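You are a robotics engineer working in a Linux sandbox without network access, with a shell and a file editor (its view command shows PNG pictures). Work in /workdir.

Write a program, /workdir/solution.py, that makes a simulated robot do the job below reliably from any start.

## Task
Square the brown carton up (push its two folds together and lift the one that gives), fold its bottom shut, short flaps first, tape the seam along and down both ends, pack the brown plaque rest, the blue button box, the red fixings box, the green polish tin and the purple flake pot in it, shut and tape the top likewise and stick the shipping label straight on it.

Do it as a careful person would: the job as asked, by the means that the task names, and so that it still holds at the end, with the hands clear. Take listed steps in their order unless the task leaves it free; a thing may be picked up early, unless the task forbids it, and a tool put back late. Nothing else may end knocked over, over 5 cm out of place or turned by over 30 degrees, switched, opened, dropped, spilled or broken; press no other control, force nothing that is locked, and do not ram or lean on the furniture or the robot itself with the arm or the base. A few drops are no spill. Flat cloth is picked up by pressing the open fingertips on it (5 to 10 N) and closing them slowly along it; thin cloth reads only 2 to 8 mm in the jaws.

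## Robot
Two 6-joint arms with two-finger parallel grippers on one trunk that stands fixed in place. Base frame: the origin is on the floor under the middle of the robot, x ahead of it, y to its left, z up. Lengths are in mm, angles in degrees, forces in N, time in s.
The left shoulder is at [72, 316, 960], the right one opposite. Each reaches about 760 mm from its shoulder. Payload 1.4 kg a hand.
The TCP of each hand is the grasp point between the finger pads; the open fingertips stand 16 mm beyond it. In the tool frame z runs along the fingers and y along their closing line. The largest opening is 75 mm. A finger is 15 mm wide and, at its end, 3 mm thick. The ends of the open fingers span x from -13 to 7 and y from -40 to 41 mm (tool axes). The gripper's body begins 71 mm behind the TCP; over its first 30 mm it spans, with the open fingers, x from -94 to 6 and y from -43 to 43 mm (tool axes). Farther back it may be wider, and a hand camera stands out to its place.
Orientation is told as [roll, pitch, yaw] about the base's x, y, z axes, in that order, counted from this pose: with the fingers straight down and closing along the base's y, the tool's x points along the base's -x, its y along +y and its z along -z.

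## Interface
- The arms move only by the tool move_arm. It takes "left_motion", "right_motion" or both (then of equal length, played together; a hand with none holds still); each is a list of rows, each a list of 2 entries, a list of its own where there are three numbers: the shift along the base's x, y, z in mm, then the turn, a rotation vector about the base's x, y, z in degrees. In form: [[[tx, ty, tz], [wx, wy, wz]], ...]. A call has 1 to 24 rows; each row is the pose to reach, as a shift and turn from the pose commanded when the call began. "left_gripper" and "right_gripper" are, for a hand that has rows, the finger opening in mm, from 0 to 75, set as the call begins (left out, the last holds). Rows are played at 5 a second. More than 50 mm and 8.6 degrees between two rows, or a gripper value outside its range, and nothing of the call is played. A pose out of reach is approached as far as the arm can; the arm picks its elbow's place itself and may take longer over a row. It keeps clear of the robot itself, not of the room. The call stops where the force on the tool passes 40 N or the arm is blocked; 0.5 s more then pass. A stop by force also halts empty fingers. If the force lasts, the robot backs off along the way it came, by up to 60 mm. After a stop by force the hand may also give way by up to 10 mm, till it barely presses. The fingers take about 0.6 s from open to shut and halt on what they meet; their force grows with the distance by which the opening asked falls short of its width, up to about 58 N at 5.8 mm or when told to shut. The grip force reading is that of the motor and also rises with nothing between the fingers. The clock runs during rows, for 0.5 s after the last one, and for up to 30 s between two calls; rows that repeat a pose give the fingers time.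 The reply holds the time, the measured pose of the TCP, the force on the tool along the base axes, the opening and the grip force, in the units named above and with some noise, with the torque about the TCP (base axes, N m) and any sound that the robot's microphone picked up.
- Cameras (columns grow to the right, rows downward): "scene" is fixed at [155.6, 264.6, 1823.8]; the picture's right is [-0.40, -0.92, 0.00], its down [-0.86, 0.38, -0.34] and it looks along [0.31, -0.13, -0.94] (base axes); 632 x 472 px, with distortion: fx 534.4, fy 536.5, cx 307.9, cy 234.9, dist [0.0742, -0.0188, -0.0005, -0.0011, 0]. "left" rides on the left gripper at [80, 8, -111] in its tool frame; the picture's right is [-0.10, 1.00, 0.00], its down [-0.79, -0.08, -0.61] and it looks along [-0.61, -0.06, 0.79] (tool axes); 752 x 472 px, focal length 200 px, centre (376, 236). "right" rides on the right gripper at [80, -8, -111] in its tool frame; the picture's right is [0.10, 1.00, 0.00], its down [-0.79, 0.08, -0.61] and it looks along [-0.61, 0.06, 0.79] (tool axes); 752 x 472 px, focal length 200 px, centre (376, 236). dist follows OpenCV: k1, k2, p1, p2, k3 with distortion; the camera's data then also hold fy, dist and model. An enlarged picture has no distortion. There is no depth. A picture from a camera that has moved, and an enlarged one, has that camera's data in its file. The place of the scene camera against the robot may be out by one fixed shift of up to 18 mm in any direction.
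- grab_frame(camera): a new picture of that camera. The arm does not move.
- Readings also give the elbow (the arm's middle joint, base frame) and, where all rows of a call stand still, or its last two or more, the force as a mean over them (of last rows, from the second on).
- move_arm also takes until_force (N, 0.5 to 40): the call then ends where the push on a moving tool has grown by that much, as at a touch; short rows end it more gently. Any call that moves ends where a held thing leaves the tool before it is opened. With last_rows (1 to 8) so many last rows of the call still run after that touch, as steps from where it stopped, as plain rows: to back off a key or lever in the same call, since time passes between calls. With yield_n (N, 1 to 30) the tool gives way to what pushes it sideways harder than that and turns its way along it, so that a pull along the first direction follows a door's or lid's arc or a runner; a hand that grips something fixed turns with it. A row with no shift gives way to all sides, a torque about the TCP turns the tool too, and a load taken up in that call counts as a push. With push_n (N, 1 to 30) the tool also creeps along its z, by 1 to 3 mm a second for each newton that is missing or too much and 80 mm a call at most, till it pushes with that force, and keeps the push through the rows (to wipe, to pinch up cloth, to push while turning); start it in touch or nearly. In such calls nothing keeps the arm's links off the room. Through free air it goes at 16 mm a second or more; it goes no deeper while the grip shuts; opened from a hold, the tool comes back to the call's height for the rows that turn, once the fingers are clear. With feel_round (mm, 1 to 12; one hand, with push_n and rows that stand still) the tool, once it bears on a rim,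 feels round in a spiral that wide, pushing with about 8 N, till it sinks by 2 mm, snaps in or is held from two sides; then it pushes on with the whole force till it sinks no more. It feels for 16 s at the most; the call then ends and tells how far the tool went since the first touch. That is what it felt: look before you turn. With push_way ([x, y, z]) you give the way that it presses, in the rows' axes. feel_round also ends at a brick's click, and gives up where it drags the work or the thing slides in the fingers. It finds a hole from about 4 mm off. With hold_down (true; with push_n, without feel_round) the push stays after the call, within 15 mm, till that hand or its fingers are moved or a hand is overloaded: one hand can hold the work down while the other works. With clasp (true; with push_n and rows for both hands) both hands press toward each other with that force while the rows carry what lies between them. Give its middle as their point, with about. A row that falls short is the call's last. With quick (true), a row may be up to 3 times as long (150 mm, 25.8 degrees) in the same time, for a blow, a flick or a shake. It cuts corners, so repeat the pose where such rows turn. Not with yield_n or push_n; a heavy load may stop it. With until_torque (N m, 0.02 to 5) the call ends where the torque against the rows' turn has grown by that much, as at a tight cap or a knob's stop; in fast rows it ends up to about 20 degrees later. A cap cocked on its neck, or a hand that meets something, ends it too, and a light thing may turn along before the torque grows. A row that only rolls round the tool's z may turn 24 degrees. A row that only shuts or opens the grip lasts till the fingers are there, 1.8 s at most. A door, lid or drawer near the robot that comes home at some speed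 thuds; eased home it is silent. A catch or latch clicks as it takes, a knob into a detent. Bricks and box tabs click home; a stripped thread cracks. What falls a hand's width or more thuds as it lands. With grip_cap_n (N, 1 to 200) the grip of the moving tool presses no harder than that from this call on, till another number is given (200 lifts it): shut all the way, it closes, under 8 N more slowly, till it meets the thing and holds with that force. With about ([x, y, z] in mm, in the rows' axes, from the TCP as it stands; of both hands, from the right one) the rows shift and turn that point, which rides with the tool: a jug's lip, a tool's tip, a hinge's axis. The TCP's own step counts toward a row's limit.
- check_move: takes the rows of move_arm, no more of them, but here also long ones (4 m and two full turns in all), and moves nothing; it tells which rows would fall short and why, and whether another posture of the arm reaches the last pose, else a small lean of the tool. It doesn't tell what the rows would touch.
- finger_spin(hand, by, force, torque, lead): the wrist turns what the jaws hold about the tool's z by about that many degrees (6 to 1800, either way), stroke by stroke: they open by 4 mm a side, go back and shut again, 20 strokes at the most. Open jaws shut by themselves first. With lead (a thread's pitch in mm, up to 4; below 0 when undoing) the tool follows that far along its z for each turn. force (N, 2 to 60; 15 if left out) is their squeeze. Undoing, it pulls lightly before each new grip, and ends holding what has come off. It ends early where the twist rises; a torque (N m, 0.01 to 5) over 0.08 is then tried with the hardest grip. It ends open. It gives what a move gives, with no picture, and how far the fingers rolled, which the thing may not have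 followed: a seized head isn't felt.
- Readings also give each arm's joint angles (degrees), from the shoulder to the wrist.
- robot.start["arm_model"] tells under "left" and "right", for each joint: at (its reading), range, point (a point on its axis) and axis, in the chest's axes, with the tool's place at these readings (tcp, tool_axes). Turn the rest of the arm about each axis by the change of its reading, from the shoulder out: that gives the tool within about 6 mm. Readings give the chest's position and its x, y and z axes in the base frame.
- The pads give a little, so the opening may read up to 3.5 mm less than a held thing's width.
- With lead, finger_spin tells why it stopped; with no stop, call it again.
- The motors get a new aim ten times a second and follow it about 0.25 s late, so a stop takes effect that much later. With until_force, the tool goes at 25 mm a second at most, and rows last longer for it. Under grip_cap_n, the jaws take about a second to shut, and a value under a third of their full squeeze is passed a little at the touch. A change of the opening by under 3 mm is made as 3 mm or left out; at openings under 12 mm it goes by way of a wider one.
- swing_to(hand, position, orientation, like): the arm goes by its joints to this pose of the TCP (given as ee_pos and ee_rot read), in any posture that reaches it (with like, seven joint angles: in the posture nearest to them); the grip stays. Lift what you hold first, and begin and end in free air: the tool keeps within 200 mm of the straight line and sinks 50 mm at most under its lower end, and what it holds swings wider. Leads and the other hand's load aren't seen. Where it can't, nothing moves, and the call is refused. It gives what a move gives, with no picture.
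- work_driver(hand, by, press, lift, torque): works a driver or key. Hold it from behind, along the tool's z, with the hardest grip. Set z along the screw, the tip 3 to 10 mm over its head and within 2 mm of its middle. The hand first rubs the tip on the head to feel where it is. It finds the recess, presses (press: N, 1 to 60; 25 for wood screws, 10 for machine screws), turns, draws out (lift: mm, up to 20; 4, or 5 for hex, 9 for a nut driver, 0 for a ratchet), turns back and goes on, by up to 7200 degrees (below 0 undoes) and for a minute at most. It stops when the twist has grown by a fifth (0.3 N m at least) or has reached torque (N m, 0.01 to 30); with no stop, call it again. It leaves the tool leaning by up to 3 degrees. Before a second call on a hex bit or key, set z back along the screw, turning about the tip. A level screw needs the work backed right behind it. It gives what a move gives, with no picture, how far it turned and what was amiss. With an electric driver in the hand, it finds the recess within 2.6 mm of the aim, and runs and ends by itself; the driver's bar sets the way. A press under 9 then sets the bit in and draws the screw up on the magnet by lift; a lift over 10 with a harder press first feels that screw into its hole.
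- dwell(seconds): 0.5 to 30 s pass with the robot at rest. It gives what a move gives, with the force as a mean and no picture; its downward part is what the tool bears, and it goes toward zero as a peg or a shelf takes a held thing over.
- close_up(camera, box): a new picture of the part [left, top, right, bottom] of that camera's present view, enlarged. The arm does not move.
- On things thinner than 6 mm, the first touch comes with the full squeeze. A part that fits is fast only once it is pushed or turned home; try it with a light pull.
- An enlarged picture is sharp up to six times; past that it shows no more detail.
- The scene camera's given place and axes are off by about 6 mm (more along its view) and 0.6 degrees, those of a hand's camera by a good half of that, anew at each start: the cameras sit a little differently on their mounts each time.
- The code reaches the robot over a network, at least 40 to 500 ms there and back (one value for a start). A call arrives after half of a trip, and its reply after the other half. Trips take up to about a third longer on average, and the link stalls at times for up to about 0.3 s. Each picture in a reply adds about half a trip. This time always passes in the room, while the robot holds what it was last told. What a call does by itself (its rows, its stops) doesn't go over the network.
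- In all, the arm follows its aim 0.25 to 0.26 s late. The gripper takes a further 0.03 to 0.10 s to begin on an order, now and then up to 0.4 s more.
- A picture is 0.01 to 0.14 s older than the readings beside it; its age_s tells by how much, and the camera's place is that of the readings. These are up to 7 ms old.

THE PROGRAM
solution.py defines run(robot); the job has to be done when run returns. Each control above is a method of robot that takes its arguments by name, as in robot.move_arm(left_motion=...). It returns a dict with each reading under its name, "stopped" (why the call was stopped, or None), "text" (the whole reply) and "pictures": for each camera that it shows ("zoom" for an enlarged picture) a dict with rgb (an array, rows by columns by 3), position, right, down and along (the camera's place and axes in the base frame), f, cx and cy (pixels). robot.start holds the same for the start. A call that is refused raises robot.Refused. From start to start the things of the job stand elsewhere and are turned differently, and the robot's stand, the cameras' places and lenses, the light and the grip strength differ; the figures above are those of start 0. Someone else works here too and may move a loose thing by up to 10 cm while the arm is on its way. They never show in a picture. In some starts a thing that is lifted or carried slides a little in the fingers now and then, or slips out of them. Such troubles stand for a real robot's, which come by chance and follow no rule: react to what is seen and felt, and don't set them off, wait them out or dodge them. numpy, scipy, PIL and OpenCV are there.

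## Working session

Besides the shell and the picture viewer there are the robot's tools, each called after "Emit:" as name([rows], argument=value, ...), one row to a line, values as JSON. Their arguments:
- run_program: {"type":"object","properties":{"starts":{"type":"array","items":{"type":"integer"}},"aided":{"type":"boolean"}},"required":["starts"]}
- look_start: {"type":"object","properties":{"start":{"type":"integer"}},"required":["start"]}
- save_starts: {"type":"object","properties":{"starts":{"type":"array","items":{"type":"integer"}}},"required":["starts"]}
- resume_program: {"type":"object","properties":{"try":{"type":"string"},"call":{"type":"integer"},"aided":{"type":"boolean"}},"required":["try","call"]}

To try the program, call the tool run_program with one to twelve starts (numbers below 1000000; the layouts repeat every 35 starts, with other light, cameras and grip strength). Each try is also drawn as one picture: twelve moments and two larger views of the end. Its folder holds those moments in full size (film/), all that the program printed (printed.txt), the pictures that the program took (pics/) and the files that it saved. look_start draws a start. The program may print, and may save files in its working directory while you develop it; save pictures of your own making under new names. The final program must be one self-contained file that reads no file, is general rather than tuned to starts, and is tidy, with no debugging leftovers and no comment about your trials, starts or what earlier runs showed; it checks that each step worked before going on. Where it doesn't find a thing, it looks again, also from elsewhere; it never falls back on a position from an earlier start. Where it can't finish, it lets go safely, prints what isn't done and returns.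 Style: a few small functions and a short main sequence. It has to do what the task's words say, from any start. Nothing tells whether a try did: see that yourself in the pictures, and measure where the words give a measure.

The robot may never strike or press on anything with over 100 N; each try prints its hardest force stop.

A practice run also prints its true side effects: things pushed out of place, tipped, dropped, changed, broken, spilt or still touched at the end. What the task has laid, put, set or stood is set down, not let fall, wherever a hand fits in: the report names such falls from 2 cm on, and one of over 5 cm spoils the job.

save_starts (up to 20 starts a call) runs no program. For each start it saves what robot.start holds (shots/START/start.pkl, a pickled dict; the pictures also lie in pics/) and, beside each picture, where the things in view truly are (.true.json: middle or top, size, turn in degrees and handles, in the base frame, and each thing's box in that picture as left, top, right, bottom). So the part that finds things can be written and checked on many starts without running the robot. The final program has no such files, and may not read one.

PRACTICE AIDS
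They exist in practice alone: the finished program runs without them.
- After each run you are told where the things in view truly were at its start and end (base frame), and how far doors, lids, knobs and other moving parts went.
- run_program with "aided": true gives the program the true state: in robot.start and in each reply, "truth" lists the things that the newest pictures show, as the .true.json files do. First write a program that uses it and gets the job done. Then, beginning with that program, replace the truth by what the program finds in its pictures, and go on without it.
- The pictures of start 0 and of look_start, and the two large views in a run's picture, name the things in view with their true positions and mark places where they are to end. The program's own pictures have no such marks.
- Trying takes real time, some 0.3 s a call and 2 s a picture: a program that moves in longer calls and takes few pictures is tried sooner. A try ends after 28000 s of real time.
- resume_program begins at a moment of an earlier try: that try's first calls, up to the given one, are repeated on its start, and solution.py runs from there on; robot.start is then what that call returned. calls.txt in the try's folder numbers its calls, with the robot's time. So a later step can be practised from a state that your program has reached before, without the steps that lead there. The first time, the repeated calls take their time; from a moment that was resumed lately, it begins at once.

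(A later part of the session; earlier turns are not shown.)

```bash
cd /workdir/dev; cat src/1_core.py src/2_calib.py
```

```text
"""Erects, tapes, packs and labels a carton with two light arms.

Units are mm, degrees and N. Places are in the base frame, with heights counted from the table top.
"""
from collections import namedtuple
from contextlib import contextmanager, suppress
from functools import cached_property

import cv2
import numpy as np
from scipy.optimize import least_squares
from scipy.sparse import coo_matrix
from scipy.sparse.csgraph import connected_components
from scipy.spatial.transform import Rotation

X, Y, Z = np.eye(3)
ZERO = np.zeros(3)
SIDE = {"left": 1, "right": -1}
CAMERAS = ("scene", *SIDE)
DOWN = np.diag([-1.0, 1.0, -1.0])
TIP, TIP_EDGE = 16 * Z, 16 * Z + 7 * X
MOST_ROWS = 24


class Failed(Exception):
    """A step did not work."""


class Stopped(Failed):
    """An arm ran into something."""


# ---------------------------------------------------------------- geometry

def vec(*values):
    return np.array(values, float)


def unit(v):
    return v / np.linalg.norm(v, axis=-1, keepdims=True)


def cos(angle):
    return np.cos(np.radians(angle))


def sin(angle):
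    return np.sin(np.radians(angle))


def turn(rotation_vector):
    return Rotation.from_rotvec(rotation_vector, degrees=True).as_matrix()


def turn_of(matrix):
    return Rotation.from_matrix(matrix).as_rotvec(degrees=True)


def wrap(angle, period=360):
    return (angle + period / 2) % period - period / 2


class Place(namedtuple("Place", "x y yaw")):
    """Where a thing stands on the table."""

    @property
    def axes(self):
        return turn(self.yaw * Z)

    def at(self, x=0, y=0, z=0):
        return vec(self.x, self.y, 0) + self.axes @ vec(x, y, z)

    def moved(self, x=0, y=0, yaw=0):
        return Place(*self.at(x, y)[:2], self.yaw + yaw)

    def aim(self, point, axes, force=ZERO, at=TIP):
        return Aim(self.at(*point), self.axes @ axes, self.axes @ force, at)

    def near(self, other, distance, angle=180):
        return np.linalg.norm(self.at() - other.at()) <= distance and abs(wrap(self.yaw - other.yaw)) <= angle


# ---------------------------------------------------------------- arm model

WRIST_TO_TCP = vec(44, 0, 166.3)
SHOULDER, UPPER_ARM, FOREARM, WRIST, ELBOW_BEND = 20, 264, 252.25, 74, 13.765
JOINT_LOW, JOINT_HIGH = vec(-146, -86, 25, -86, 5, -116), vec(171, 116, 173, 86, 175, 116)
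JOINT_ROOM = vec(2, 2, 19, 3, 4, 3), vec(2, 2, 2, 3, 4, 3)
JOINT_STIFFNESS = vec(110, 110, 110, 17, 17, 14) * np.radians(1000)


class Aim(namedtuple("Aim", "point axes force at", defaults=(ZERO, TIP))):
    """The tool's point `at` is to be at `point` and to push there with `force`."""

    def shifted(self, shift):
        return self._replace(point=self.point + shift)


Load = namedtuple("Load", "home width weight middle", defaults=(0, ZERO))


def pointing(yaw=0, tilt=0, lean=0):
    """Tool axes: the fingers tilt from straight down toward `yaw`, and lean to the left of that."""
    return turn(yaw * Z) @ turn(lean * X) @ turn(-tilt * Y) @ DOWN


def chain(hand, q):
    """TCP, tool axes, and a point and the direction of each joint's axis."""
    s = SIDE[hand]
    out = vec(cos(q[0]), -s * sin(q[0]), 0)
    across = vec(-out[1], out[0], 0)
    pitch = q[1] + q[2] + q[3]
    links = [vec(60, 300 * s, 960), SHOULDER * out]
    for length, angle in ((UPPER_ARM, q[1]), (FOREARM, q[1] + q[2] - ELBOW_BEND), (WRIST, pitch), (0, 0)):
        links.append(length * (out * sin(angle) + Z * cos(angle)))
    points = np.cumsum(links, axis=0)
    normal, ahead = out * cos(pitch) - Z * sin(pitch), out * sin(pitch) + Z * cos(pitch)
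    z = ahead * sin(q[4]) - s * across * cos(q[4])
    y = across * sin(q[4]) + s * ahead * cos(q[4])
    c, r = cos(q[5]), -s * sin(q[5])
    tool = np.column_stack([c * normal + r * y, c * y - r * normal, z])
    return points[-1] + tool @ WRIST_TO_TCP, tool, points, np.array([-s * Z, across, across, across, -s * normal, -s * z])


def forward(hand, q):
    return chain(hand, q)[:2]


def inverse(hand, tcp, tool):
    s = SIDE[hand]
    wrist = tcp - tool @ WRIST_TO_TCP - vec(60, 300 * s, 960)
    azimuth = np.degrees(np.arctan2(wrist[1], wrist[0]))
    pitch, lean, roll = Rotation.from_matrix(turn(-azimuth * Z) @ tool).as_euler("YXZ", degrees=True)
    pitch = wrap(pitch - 150) + 150
    out, up = np.hypot(*wrist[:2]) - SHOULDER - WRIST * sin(pitch), wrist[2] - WRIST * cos(pitch)
    elbow = (out ** 2 + up ** 2 - UPPER_ARM ** 2 - FOREARM ** 2) / (2 * UPPER_ARM * FOREARM)
    elbow = np.degrees(np.arccos(np.clip(elbow, -1, 1)))
    lift = np.degrees(np.arctan2(out, up) - np.arctan2(FOREARM * sin(elbow), UPPER_ARM + FOREARM * cos(elbow)))
    elbow += ELBOW_BEND
    return vec(-s * azimuth, lift, elbow, pitch - lift - elbow, 90 - s * lean, -s * roll)


def torques(hand, q, force, at):
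    tcp, tool, points, directions = chain(hand, q)
    return (np.cross(tcp + tool @ at - points, force) * directions).sum(1)


def sag(hand, q):
    """Play and bending of the joints under the hand's weight."""
    lever = torques(hand, q, -Z, vec(-44, 0, -130))
    return vec(0, 0, 0, .2, .3, 0) * np.tanh(lever / 15) + vec(0, .3, .2, 0, 0, 0) * lever / 300


# ---------------------------------------------------------------- cameras

class View:
    """A picture with its camera's data."""
    joints, opening = None, 0

    def __init__(self, camera, picture):
        self.camera, self.rgb = camera, np.asarray(picture["rgb"], np.uint8)
        self.focal = vec(picture["f"], picture.get("fy", picture["f"]))
        self.centre = vec(picture["cx"], picture["cy"]) - .5
        self.lens = vec(*picture.get("dist", [0] * 5))
        self.size = vec(*self.rgb.shape[1::-1])
        self.eye = vec(*picture["position"])
        self.axes = Rotation.from_matrix(np.column_stack([picture[k] for k in ("right", "down", "along")])).as_matrix()

    def pixels(self, points):
        d = (points - self.eye) @ self.axes
        depth = np.maximum(d[..., 2], 1e-3)
        x, y = d[..., 0] / depth, d[..., 1] / depth
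        if self.lens.any():
            k1, k2, p1, p2, k3 = self.lens
            r = np.minimum(x * x + y * y, 1.5)
            gain = 1 + r * (k1 + r * (k2 + r * k3))
            x, y = x * gain + 2 * p1 * x * y + p2 * (r + 2 * x * x), y * gain + 2 * p2 * x * y + p1 * (r + 2 * y * y)
        return np.clip(np.stack([x, y], -1) * self.focal + self.centre, -1e4, 1e4).astype(np.float32)

    @cached_property
    def edges(self):
        """Direction (as a doubled angle) and local distinctness of edges."""
        tones = blurred(np.sqrt(np.float32(self.rgb)), 1)
        down, right = np.gradient(tones - .6 * tones.mean(2, keepdims=True), axis=(0, 1))
        energy = (right ** 2 + down ** 2).sum(2)
        field = np.dstack([(right ** 2 - down ** 2).sum(2), 2 * (right * down).sum(2)])
        return field / (blurred(energy, 3) + 4 * np.median(energy) + 1e-4)[..., None]

    def blank(self, points):
        """Greys out the part of the picture that a thing with these corners takes up."""
        self.rgb = cv2.fillConvexPoly(self.rgb.copy(), cv2.convexHull(np.int32(self.pixels(points))), (128, 128, 128))

    def shows(self, pixels):
        """Which pixels lie in the picture and are not hidden by the camera's own hand."""
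        u, v = pixels[..., 0], pixels[..., 1]
        shown = (u >= 1) & (v >= 1) & (u <= self.size[0] - 2) & (v <= self.size[1] - 2)
        if self.camera in SIDE:
            x, y = (u - self.centre[0]) / self.focal[0], (v - self.centre[1]) / self.focal[1]
            shown &= (y < -.15) | (abs(x) > .17 + self.opening / 290 + .7 * y)
        return shown


def blurred(image, sigma):
    return cv2.GaussianBlur(image, (0, 0), max(sigma, .7))


def sample(image, pixels):
    return cv2.remap(image, pixels, None, cv2.INTER_LINEAR, borderMode=cv2.BORDER_REPLICATE)


# ---------------------------------------------------------------- the robot, with its errors taken out

class Rig:
    def __init__(self, robot):
        self.robot, self.reply, self.heard = robot, robot.start, ""
        self.table = 740 * Z
        self.errors = {"left": np.zeros(12), "right": np.zeros(12), "scene": np.zeros(6)}
        self.load = {}
        self.wide = {camera: View(camera, picture) for camera, picture in robot.start["pictures"].items()}
        self.mount = {}
        for hand in SIDE:
            tcp, tool = self.read_pose(hand)
            self.mount[hand] = tool.T @ (self.wide[hand].eye - tcp), tool.T @ self.wide[hand].axes
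        self.joints, self.sent, self.aim, self.adrift = {}, {}, {}, set()
        self.take_over()

    def call(self, control, **arguments):
        try:
            reply = getattr(self.robot, control)(**arguments)
        except self.robot.Refused as refusal:
            raise Stopped(f"{control} was refused: {refusal}")
        if "left_ee_pos" in reply:
            self.reply = reply
        self.heard += " ".join(line for line in reply.get("text", "").split("\n") if "heard" in line)
        return reply

    def read_pose(self, hand):
        tool = Rotation.from_euler("xyz", self.reply[hand + "_ee_rot"], degrees=True).as_matrix() @ DOWN
        return vec(*self.reply[hand + "_ee_pos"]), tool

    def read_joints(self, hand):
        return np.delete(self.reply[hand + "_joint angles"], 2)

    def width(self, hand):
        return self.reply[hand + "_width"]

    def holds(self, hand):
        return hand in self.load and abs(self.width(hand) - self.load[hand].width) < 7

    def true_pose(self, hand, q):
        tcp, tool = forward(hand, q + self.errors[hand][:6] + sag(hand, q))
        return tcp - self.table, tool

    def where(self, hand, at=TIP):
        tcp, tool = self.true_pose(hand, self.read_joints(hand))
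        return tcp + tool @ at

    def span(self):
        return np.linalg.norm(self.where("left") - self.where("right"))

    def posture(self, hand, q):
        tcp, tool = self.true_pose(hand, q)
        return Aim(tcp + tool @ TIP, tool)

    def take_over(self):
        """Goes on from where the arms are."""
        for hand in SIDE:
            self.joints[hand], self.sent[hand] = self.read_joints(hand), self.read_pose(hand)
            self.aim[hand] = self.posture(hand, self.joints[hand])
            self.adrift.add(hand)

    def room(self, hand, aim):
        """How far the joints stay from their limits at this aim."""
        q = inverse(hand, aim.point + self.table - aim.axes @ aim.at, aim.axes) - self.errors[hand][:6]
        return min((q - JOINT_LOW - JOINT_ROOM[0]).min(), (JOINT_HIGH - JOINT_ROOM[1] - q).min())

    def solve(self, hand, aim):
        """The joint command for an aim. Out of reach, the tool leans and the point is kept."""
        point, offset = aim.point + self.table, self.errors[hand][:6]
        low, high = JOINT_LOW + JOINT_ROOM[0] + offset, JOINT_HIGH - JOINT_ROOM[1] + offset

        def miss(q):
            tcp, tool = forward(hand, q)
            return np.r_[tcp + tool @ aim.at - point, .3 * turn_of(tool @ aim.axes.T)]

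        q = inverse(hand, point - aim.axes @ aim.at, aim.axes)
        if (q < low).any() or (q > high).any():
            q = least_squares(miss, np.clip(q, low + 1, high - 1), bounds=(low, high), ftol=1e-4).x
        torque = torques(hand, q, aim.force, aim.at)
        if self.holds(hand):
            torque += torques(hand, q, self.load[hand].weight * Z, self.load[hand].middle)
        return np.clip(q - offset - sag(hand, q) + torque / JOINT_STIFFNESS, JOINT_LOW, JOINT_HIGH)

    def play(self, paths, grip=None, rest=0, **options):
        """Runs through lists of joint commands, of one length for both hands."""
        rows = {hand: [] for hand in paths}
        for goals in zip(*paths.values()):
            count = 1
            while True:
                leg = {hand: [forward(hand, q) for q in np.linspace(self.joints[hand], goal, count + 1)]
                       for hand, goal in zip(paths, goals)}
                longest = max(stride(a, b, 44, 8) for poses in leg.values() for a, b in zip(poses, poses[1:]))
                if longest <= 1:
                    break
                count = int(np.ceil(count * longest))
            for hand, goal in zip(paths, goals):
                rows[hand] += leg[hand][1:]
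                self.joints[hand] = goal
        rows = {hand: poses + poses[-1:] * rest for hand, poses in rows.items()}
        for first in range(0, max(map(len, rows.values())), MOST_ROWS):
            arguments = dict(options)
            for hand in rows:
                (tcp, tool), part = self.sent[hand], rows[hand][first:first + MOST_ROWS]
                arguments[hand + "_motion"] = [[(p - tcp).tolist(), turn_of(r @ tool.T).tolist()] for p, r in part]
                if grip is not None and first == 0:
                    arguments[hand + "_gripper"] = float(grip)
                self.sent[hand] = part[-1]
            self.check(self.call("move_arm", **arguments))

    def check(self, reply):
        if reply["stopped"] or "out of reach" in reply["text"] and not self.adrift:
            self.take_over()
            raise Stopped(reply["stopped"] or "a pose is out of reach")

    def move(self, left=(), right=(), step=40, **options):
        """Moves along straight lines through each hand's aims, by at most `step` a row."""
        ways = {hand: way for hand, way in zip(SIDE, (left, right)) if way}
        paths = {hand: [] for hand in ways}
        for i in range(max(map(len, ways.values()))):
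            legs = {}
            for hand, way in ways.items():
                old, new = self.aim[hand], way[min(i, len(way) - 1)]
                legs[hand] = old.shifted(old.axes @ (new.at - old.at)), new
                self.aim[hand] = new
            count = max(1, int(np.ceil(max(stride(*leg, step, 7) for leg in legs.values()))))
            for hand, leg in legs.items():
                paths[hand] += [self.solve(hand, between(*leg, (k + 1) / count)) for k in range(count)]
        self.play(paths, **options)

    def both(self, aim, stages, **options):
        """Moves both hands through aim(hand, *stage)."""
        self.move(*([aim(hand, *stage) for stage in stages] for hand in SIDE), **options)

    def swing(self, grip=None, rest=0, **aims):
        """Goes through free air by the joints."""
        self.aim.update(aims)
        self.play({hand: [self.solve(hand, aim)] for hand, aim in aims.items()}, grip, rest)
        for hand in sorted(self.adrift.intersection(aims)):
            self.settle(hand)

    def grip(self, hand, opening, force=200):
        self.load.pop(hand, None)
        self.move(**{hand: [self.aim[hand]]}, grip=min(opening, 75), grip_cap_n=force, rest=4)

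    def take(self, hand, load, force=200):
        """Shuts the fingers and tells whether they hold the load."""
        self.grip(hand, 0, force)
        self.load[hand] = load
        return self.holds(hand)

    def put_back(self, hand):
        """Sets down what the hand holds, along an arc that lays it level if its heavy end has sunk."""
        if self.holds(hand):
            home, width, _, middle = self.load[hand]
            way = [home.shifted(up * Z + share * home.axes @ middle) for up, share in ((200, .7), (110, .55), (60, .2), (25, .05), (2, 0))]
            self.swing(**{hand: way[0]})
            self.move(**{hand: way[1:]}, step=12)
            del self.load[hand]
            self.move(**{hand: [home]}, rest=1)
            self.grip(hand, width + 33)
            self.move(**{hand: [home.shifted(170 * Z)]})

    def wait(self, seconds):
        self.call("dwell", seconds=seconds)

    def shifted(self, hand, *shifts):
        return [self.aim[hand].shifted(shift)._replace(force=ZERO) for shift in shifts]

    def settle(self, hand):
        """After a stop, makes the commanded pose known again by an absolute move on the spot."""
        self.adrift.remove(hand)
        tcp, tool = self.sent[hand] = forward(hand, self.joints[hand])
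        angles = Rotation.from_matrix(tool @ DOWN).as_euler("xyz", degrees=True)
        self.check(self.call("swing_to", hand=hand, position=tcp.tolist(), orientation=angles.tolist(),
                             like=np.insert(self.joints[hand], 2, 0).tolist()))

    @contextmanager
    def backing_off(self):
        """Where an arm is stopped, both hands draw back, so that the step can be tried again."""
        try:
            yield
        except Stopped as stop:
            print(f"Backing off: {stop}")
            self.draw_back()

    def draw_back(self):
        for hand in SIDE:
            back, up = -50 * self.aim[hand].axes[:, 2], max(200 - self.aim[hand].point[2], 100 * self.holds(hand))
            self.move(**{hand: self.shifted(hand, back, back + up * Z)})

    def camera_pose(self, camera, q, errors):
        if camera == "scene":
            return self.wide[camera].eye + errors[:3] - self.table, turn(errors[3:]) @ self.wide[camera].axes
        tcp, tool = forward(camera, q + errors[:6] + sag(camera, q))
        eye, frame = self.mount[camera]
        return tcp + tool @ (eye + errors[6:9]) - self.table, tool @ turn(errors[9:]) @ frame

    def look(self, camera, points=None):
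        """A new picture, enlarged to the part that holds these points."""
        q = self.read_joints(camera) if camera in SIDE else None
        eye, frame = self.camera_pose(camera, q, self.errors[camera])
        if points is None:
            view = View(camera, self.call("grab_frame", camera=camera)["pictures"][camera])
        else:
            wide, d = self.wide[camera], (points - eye) @ frame
            pixels = np.clip(d[:, :2] / np.maximum(d[:, 2:], 1) * wide.focal + wide.centre, 0, wide.size)
            half = wide.size * np.clip((np.ptp(pixels, axis=0) / wide.size).max(), 1 / 6, .98) / 2
            middle = np.clip((pixels.min(0) + pixels.max(0)) / 2, half, wide.size - half)
            box = np.r_[middle - half, middle + half].astype(int).tolist()
            view = View(camera, self.call("close_up", camera=camera, box=box)["pictures"]["zoom"])
        view.eye, view.axes, view.joints, view.opening = eye, frame, q, self.reply.get(camera + "_width", 0)
        return view


def stride(a, b, distance, angle):
    return max(np.linalg.norm(b[0] - a[0]) / distance, np.linalg.norm(turn_of(b[1] @ a[1].T)) / angle)


def between(a, b, share):
    return Aim(a.point + share * (b.point - a.point), turn(share * turn_of(b.axes @ a.axes.T)) @ a.axes,
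               a.force + share * (b.force - a.force), b.at)


# ---------------------------------------------------------------- self-calibration

SURVEY = [(-25, 35, 70, 65, 55, 5), (-15, -15, 135, 25, 75, -90), (15, 15, 100, 60, 75, -95),
          (35, 15, 110, 55, 130, -105), (30, -15, 135, 10, 120, -100), (35, -10, 75, 60, 105, -95),
          (5, 20, 75, 75, 70, 35), (15, 35, 70, 70, 105, 80), (5, 25, 100, 55, 40, 95), (0, 15, 130, -25, 40, 100)]
ARM_ERRORS = [2, .3, .3, 3, 3, 3] + [3] * 3 + [.3] * 3
SCENE_ERRORS = [15] * 3 + [1] * 3
FEATURE_PLANES = [(vec(800, 650, 17), -X, 1300, 620), (vec(870, 400, 310), -unit(vec(.53, 0, 1)), 900, 420)]


def features(view, corner, down, width, height):
    """SIFT features of the view as redrawn on a plane: place on it, descriptor, and ray in the camera."""
    pixels = view.pixels(corner - np.arange(width)[None, :, None] * Y + np.arange(height)[:, None, None] * down)
    grey = sample(cv2.cvtColor(view.rgb, cv2.COLOR_RGB2GRAY), pixels)
    a, b = np.gradient(pixels[::4, ::4], 4, axis=(0, 1))
    sharp = abs(a[..., 0] * b[..., 1] - a[..., 1] * b[..., 0]) > .2 * np.sqrt((a * a + b * b).sum(-1))
    mask = cv2.erode(np.uint8(sharp & view.shows(pixels[::4, ::4])), np.ones((5, 5)))
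    sift = cv2.SIFT_create(contrastThreshold=.015, edgeThreshold=8)
    found = sift.detect(grey, cv2.resize(mask, (width, height)))
    keys = {(round(k.pt[0]), round(k.pt[1])): k for k in found if 2.5 < k.size < 16}.values()
    if len(keys) < 3:
        return None
    for key in keys:
        key.angle = 0
    keys, descriptors = sift.compute(grey, list(keys))
    spots = np.array([key.pt for key in keys]) - .25
    return spots, descriptors, unit((corner - spots[:, :1] * Y + spots[:, 1:] * down - view.eye) @ view.axes)


def distances(a, b):
    return np.sqrt(np.maximum((a * a).sum(1)[:, None] + (b * b).sum(1) - 2 * a @ b.T, 0))


def matches(a, b):
    """Pairs of features that look alike and whose neighbours moved alike."""
    unlike = np.where(distances(a[0], b[0]) < 110, distances(a[1], b[1]), 1e4)
    partner, ranked = unlike.argmin(1), np.sort(unlike, axis=1)
    mutual = unlike.argmin(0)[partner] == np.arange(len(partner))
    own = np.flatnonzero(mutual & (ranked[:, 0] < np.minimum(.6 * ranked[:, 1], 200)))
    shift, apart = a[0][own] - b[0][partner[own]], distances(a[0][own], a[0][own])
    own = own[((distances(shift, shift) < 1.5 + .08 * apart) & (apart < 90)).sum(1) >= 3]
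    return np.column_stack([own, partner[own]])


def sightings(views):
    """For features seen three times or more: index of the view, index of the feature, ray."""
    seen_in, rays, pairs = [], [], [np.zeros((0, 2), int)]
    for plane in FEATURE_PLANES:
        earlier = []
        for i, view in enumerate(views):
            found = features(view, *plane)
            if found:
                pairs += [matches(found, other) + (len(rays), first) for first, other in earlier]
                earlier.append((len(rays), found))
                rays += list(found[2])
                seen_in += [i] * len(found[2])
    pairs = np.concatenate(pairs)
    if len(pairs) < 100:
        raise Failed("the cameras show too little to calibrate the arms")
    feature = connected_components(coo_matrix((np.ones(len(pairs)), pairs.T), (len(rays),) * 2), directed=False)[1]
    keep = np.bincount(feature)[feature] >= 3
    return np.array(seen_in)[keep], np.unique(feature[keep], return_inverse=True)[1], np.array(rays)[keep]


def sums(index, values):
    total = np.zeros((index.max() + 1,) + values.shape[1:])
    np.add.at(total, index, values)
    return total


def across(directions):
    return np.eye(3) - directions[:, :, None] * directions[:, None, :]


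def triangulate(feature, eyes, rays, weight, tolerance):
    """Points nearest to their rays, with a robust weight for each ray."""
    for _ in range(3):
        pull = across(rays) * weight[:, None, None]
        points = np.linalg.solve(sums(feature, pull) + 1e-9 * np.eye(3), sums(feature, pull @ eyes[..., None]))[..., 0]
        reach = np.maximum(np.linalg.norm(points[feature] - eyes, axis=1), 100)
        miss = 1000 * np.linalg.norm(unit(points[feature] - eyes) - rays, axis=1)
        weight = (1000 / reach / (1 + (miss / tolerance) ** 2)) ** 2
    return points, weight, reach, miss


def adjust(rig, views):
    """Bundle adjustment of joint offsets and camera mounts. Gives the well-seen feature points."""
    seen_in, feature, rays = sightings(views)
    spread = vec(*ARM_ERRORS * 2, *SCENE_ERRORS, *[.1] * 6 * len(views))
    columns = {"left": np.arange(12), "right": np.arange(12, 24), "scene": np.arange(24, 30)}
    state, weight = np.zeros(len(spread)), np.ones(len(rays))
    for tolerance in (40, 20, 10, 10, 5, 5, 3, 3, 3, 2, 2, 2):
        poses, slopes = [], np.zeros((len(views), 6, len(state)))
        for i, view in enumerate(views):
            shared, own = columns[view.camera], np.arange(6) + 30 + 6 * i
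            errors = state[shared]
            errors[:6] += state[own] * (view.camera in SIDE)
            poses.append(rig.camera_pose(view.camera, view.joints, errors))
            for column, nudge in zip(shared, np.eye(len(shared)) / 100):
                eye, frame = rig.camera_pose(view.camera, view.joints, errors + nudge)
                slopes[i, :, column] = 100 * np.r_[eye - poses[i][0], np.radians(turn_of(frame @ poses[i][1].T))]
            slopes[i][:, own] = slopes[i][:, shared[:6]] * (view.camera in SIDE)
        eyes, frames = (np.array(part)[seen_in] for part in zip(*poses))
        directions = (frames @ rays[..., None])[..., 0]
        points, weight, reach, miss = triangulate(feature, eyes, directions, weight, tolerance)
        towards = unit(points[feature] - eyes)
        by_point, root = across(towards), np.sqrt(weight)[:, None, None]
        by_pose = np.concatenate([-by_point, np.cross(np.eye(3), directions[:, None]) * reach[:, None, None]], 2)
        system = root * np.concatenate([by_pose @ slopes[seen_in], ((towards - directions) * reach[:, None])[..., None]], 2)
        stiffness = sums(feature, by_point * root ** 2) + 1e-9 * np.eye(3)
        system -= root * by_point @ np.linalg.solve(stiffness, sums(feature, root * by_point @ system))[feature]
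        system = system.reshape(-1, len(state) + 1)
        normal = system.T @ system
        state -= np.linalg.solve(normal[:-1, :-1] + np.diag(spread ** -2), normal[:-1, -1] + state / spread ** 2)
    if np.median(miss) > 5:
        raise Failed("the pictures do not agree with the arms' readings")
    rig.errors = {camera: state[index] for camera, index in columns.items()}
    return points[np.linalg.inv(stiffness)[:, 2, 2] < 1]


def survey(rig):
    """Pictures of the table from many postures of both arms."""
    views = []
    for q in SURVEY:
        rig.swing(grip=0, rest=2, **{hand: rig.posture(hand, vec(*q)) for hand in SIDE})
        views += [rig.look(hand) for hand in SIDE]
    stand_back(rig)
    views += [rig.look(camera) for camera in ("left", "right", "scene")]
    return views + [rig.look("scene", np.array([(x, y + side, 0) for x in (300, 750) for side in (-200, 200)]))
                    for y in (-380, 0, 380)]


def watching(hand, y=0):
    return Aim(vec(330, y + 270 * SIDE[hand], 370), pointing(-52 * SIDE[hand], 43))


def stand_back(rig, y=0):
    rig.swing(rest=1, **{hand: watching(hand, y) for hand in SIDE})
```

```bash
cd /workdir/dev; cat src/3_vision.py
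```

```text
# ---------------------------------------------------------------- shapes: lists of (corners, colour)

def rectangle(length, width, z, x=0, y=0, colour=None):
    return vec(x, y, z) + vec((1, 1, 0), (-1, 1, 0), (-1, -1, 0), (1, -1, 0)) * (length / 2, width / 2, 0), colour


def disc(length, width, z, x=0, y=0, colour=None):
    return vec(*[(x + length / 2 * cos(a), y + width / 2 * sin(a), z) for a in range(0, 360, 15)]), colour


def line(*ends):
    return vec(*ends), None


def rim(faces, place):
    """Points along the outline of a shape's first face."""
    corners = faces[0][0] @ place.axes.T + place.at()
    return np.concatenate(np.linspace(corners, np.roll(corners, 1, 0), 200 // len(corners)))


LENGTH, WIDTH, DEPTH, FLAP, CARD, TAPE = 240, 170, 101, 85, 3.5, 48
BOARD, GUN_HEIGHT, LABEL_HEIGHT = 15, 44, 90
OPEN, SHUT = (0, 0), (90, 90)
WHITE, DARK, RED, ORANGE = (238, 234, 230), (75, 72, 72), (215, 60, 45), (205, 120, 45)

FLAT_CARTON = [rectangle(271, 410, 11), line((50, 35, 13), (135, 35, 13)), line((-50, 35, 13), (-135, 35, 13))]
TABLE_EDGE = [line(-550 * Y, 550 * Y)]
PACKING_BOARD, ORDER_BOARD = [rectangle(340, 280, BOARD, colour=DARK)], [rectangle(200, 320, BOARD)]
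GUN = [disc(108, 108, 68, 39, 10, ORANGE), disc(108, 108, 20, 39, 10), disc(74, 74, 71, 39, 10, RED),
       disc(24, 24, 69, 142, -47), rectangle(121, 21, 58, -92.5, -18, RED), rectangle(121, 21, 30, -92.5, -18)]


class Item(namedtuple("Item", "name outline length width height top side")):
    """A thing to be packed, with the colours of its top and its sides."""

    @property
    def twist(self):
        return 90 * (self.outline is rectangle)

    def shape(self, floor=BOARD):
        return [self.outline(self.length, self.width, floor + z, colour=colour)
                for z, colour in ((self.height, self.top), (0, self.side))]


ITEMS = [Item("brown plaque rest", rectangle, 130, 42, 24, (125, 85, 60), (90, 55, 40)),
         Item("blue button box", rectangle, 100, 56, 28, (75, 98, 140), (45, 62, 95)),
         Item("red fixings box", rectangle, 62, 42, 30, (235, 85, 70), (165, 45, 35)),
         Item("green polish tin", disc, 52, 52, 22, (70, 170, 105), None),
         Item("purple flake pot", disc, 43, 43, 38, WHITE, (85, 60, 115))]


def label_shape(height):
    return [rectangle(114, 76, height, colour=WHITE)]


def standing(floor, upper=OPEN, shear=90):
    """The carton with its length along y and its walls from `floor` up; `upper` holds the short and long flaps' folds."""
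    short, long = (WIDTH + CARD) / 2 * vec(sin(shear), -cos(shear), 0), (LENGTH + CARD) / 2 * Y
    ring = vec(short + long, long - short, -short - long, short - long) + (floor + DEPTH) * Z
    faces = []
    for a, b, fold, drop in zip(ring, np.roll(ring, -1, 0), upper * 2, (3, 0) * 2):
        flap, hinge = FLAP * (np.cross(Z, unit(b - a)) * sin(fold) + Z * cos(fold)), -drop * Z * (fold != 0)
        cut = CARD * unit(np.cross(flap, b - a))
        faces += [(vec(a, b, b + way, a + way) + start, None)
                  for start, way in ((0, -a[2] * Z), (hinge, flap), (hinge + flap - cut / 2, cut))]
    return faces


def taped(floor):
    return standing(floor, SHUT) + [rectangle(TAPE, LENGTH + 2 * CARD, floor + DEPTH + CARD)]


def lying(faces, middle, shear=90):
    """The standing carton, tipped toward the robot; the height `middle` comes to x = 0."""
    return [((corners - middle * Z) @ turn(90 * Y) + (WIDTH / 2 * sin(shear) + CARD) * Z - WIDTH / 2 * cos(shear) * Y, None)
            for corners, _ in faces]


# ---------------------------------------------------------------- finding things

def overhead(views, height, middle=(480, 0), reach=(400, 720), size=2):
    """The median of all views, redrawn from straight above for things of this height."""
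    rows, columns = (np.arange(-r, r + size, size) for r in reach)
    grid = np.stack(np.broadcast_arrays(middle[0] - rows[:, None], middle[1] - columns, height), -1)
    layers, count = [], 0
    for view in views:
        pixels = view.pixels(grid)
        shown = view.shows(pixels)[..., None]
        layers.append(np.where(shown, sample(view.rgb, pixels), 255))
        count = count + shown
    rgb = np.take_along_axis(np.sort(layers, axis=0), count[None] // 2, axis=0)[0]
    return View("overhead", dict(rgb=rgb, position=(*middle, height + 1e5), right=-Y, down=-X, along=-Z,
                                 f=1e5 / size, cx=len(columns) / 2, cy=len(rows) / 2))


def hue(rgb):
    total = np.sum(rgb, -1, keepdims=True, dtype=np.float32) + 30
    return np.concatenate([np.float32(rgb) / total, .15 * np.log(total)], -1)


def unhidden(points, eye, faces):
    seen, rays = np.ones(len(points), bool), unit(eye - points)
    for corners, _ in faces:
        if len(corners) > 2:
            sides = unit(np.roll(corners, -1, 0) - corners)
            normal = unit(np.cross(sides[0], sides[1]))
            reach = (corners[0] - points) @ normal / (rays @ normal + 1e-9)
            inset = np.cross(sides, (points + rays * reach[:, None])[:, None] - corners) @ normal
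            seen &= (reach < 2) | (inset.min(1) < 2)
    return seen


def evidence(view, faces, place, grain):
    """What the view should show of a shape near this place: points, weights, tangents or None, map to read them in."""
    eye = (view.eye - place.at()) @ place.axes
    scale = view.focal[0] / np.linalg.norm(eye - faces[0][0].mean(0))
    blur = .6 * grain * scale
    sides = {tuple(np.round(a + b, 2)): (a, b - a) for corners, _ in faces for a, b in zip(corners, np.roll(corners, -1, 0))}.values()
    spacing = sum(np.linalg.norm(side) for _, side in sides) / (150 if grain > 4 else 500)
    points, tangents = np.swapaxes([(a + side * (i + .5) / n, unit(side)) for a, side in sides
                                    for n in [1 + int(np.linalg.norm(side) / spacing)] for i in range(n)], 0, 1)
    seen = unhidden(points, eye, faces)
    # Edges that coincide in the picture count once.
    spots = view.pixels(points[seen] @ place.axes.T + place.at()) / (scale * spacing)
    lengths = spacing / np.exp(-distances(spots, spots) ** 2).sum(1).clip(1)
    yield points[seen], lengths, tangents[seen], blurred(view.edges, blur) * max(1, blur / 1.5)
    for corners, colour in faces:
        if colour:
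            ring = np.r_[corners, (corners + np.roll(corners, 1, 0)) / 2] if len(corners) == 4 else corners[::2]
            points = np.concatenate([ring + share * (ring.mean(0) - ring) for share in (.15, .3, .6)])
            alike = np.exp(-((hue(view.rgb) - hue(colour)) ** 2).sum(2) / .09 ** 2)
            yield points[unhidden(points, eye, faces)], 1, None, blurred(alike, blur)


# `score` is the mean match of edges and colours, `support` the length of edges found less that of edges missed.
Fit = namedtuple("Fit", "place score support")


def search(views, faces, guess, reach, twist, grain):
    """The best of the places on a grid round the guess."""
    radius = max(np.hypot(*corners[:, :2].T).max() for corners, _ in faces)
    xs, ys, yaws = (np.linspace(-r, r, 1 + 2 * int(np.ceil(r / step)))
                    for r, step in ((reach, grain), (reach, grain), (twist, np.degrees(1.3 * grain / radius))))
    shifts = np.stack(np.meshgrid(xs, ys, 0), -1).reshape(-1, 1, 3) + guess.at()
    totals, counts, support = np.zeros((2, len(yaws), len(shifts))), np.ones((2, len(yaws), len(shifts))), np.zeros(len(yaws))
    for view in views:
        for points, weights, tangents, chart in evidence(view, faces, guess, grain):
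            for i, yaw in enumerate(yaws if len(points) else []):
                frame = turn((guess.yaw + yaw) * Z).T
                pixels = view.pixels(points @ frame + shifts)
                values, shown = sample(chart, pixels), view.shows(pixels) * np.float32(weights)
                if tangents is not None:
                    u, v = unit(view.pixels((points + tangents) @ frame + guess.at()) - pixels[len(shifts) // 2] + 1e-6).T
                    values = values[..., 0] * (v * v - u * u) - values[..., 1] * 2 * u * v
                    support[i] += ((values.clip(0, 1) * shown).max(0) - shown.max(0) / 2).sum()
                totals[int(tangents is None), i] += (values * shown).sum(1)
                counts[int(tangents is None), i] += shown.sum(1)
    scores = (totals / counts.max((1, 2), keepdims=True)).sum(0)
    i, k = np.unravel_index(scores.argmax(), scores.shape)
    return Fit(Place(*shifts[k, 0, :2], guess.yaw + yaws[i]), scores[i, k], support[i])


def fit(views, faces, guess, reach, twist):
    """Where the shape lies, within `reach` and `twist` of the guess."""
    radius = max(np.hypot(*corners[:, :2].T).max() for corners, _ in faces)
    for grain in (7, 2.3, .7):
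        best = search(views, faces, guess, reach, twist, grain)
        guess, reach, twist = best.place, 1.3 * grain, min(twist, np.degrees(1.7 * grain / radius))
    return best


def best_fit(views, shapes, guess, reach, twist):
    return max(((state, fit(views, faces, guess, reach, twist)) for state, faces in shapes.items()), key=lambda f: f[1].support)


def corners_of(shapes, place):
    return np.concatenate([corners for faces in shapes.values() for corners, _ in faces]) @ place.axes.T + place.at()


def glimpse(rig, shapes, guess, cameras, reach, twist, clutter=None):
    """Given a thing's possible shapes by state: its state and place, or None if it is not near the guess."""
    region = np.concatenate([corners_of(shapes, guess) + .7 * reach * way for way in (X, -X, Y, -Y)])
    views = [rig.look(camera, region) for camera in cameras]
    if clutter is not None:
        for view in views:
            view.blank(clutter)
    state, (place, score, _) = best_fit(views, shapes, guess, reach, twist)
    if score > (.9 if any(colour for _, colour in shapes[state]) else .38):
        return state, place


def locate(rig, name, shapes, guess, cameras=CAMERAS, reach=115, twist=15, clutter=None):
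    """Looks for a thing near the guess, then more widely and from elsewhere."""
    for shift in (ZERO, vec(-30, 0, 50), vec(70, 0, 20)):
        if shift.any():
            rig.move(**{hand: rig.shifted(hand, shift) for hand in SIDE if hand in cameras}, rest=1)
            reach, twist = reach + 60, min(2.5 * twist, 90)
        seen = glimpse(rig, shapes, guess, cameras, reach, twist, clutter)
        if seen:
            return seen
    raise Failed(f"the {name} is not to be seen")
```

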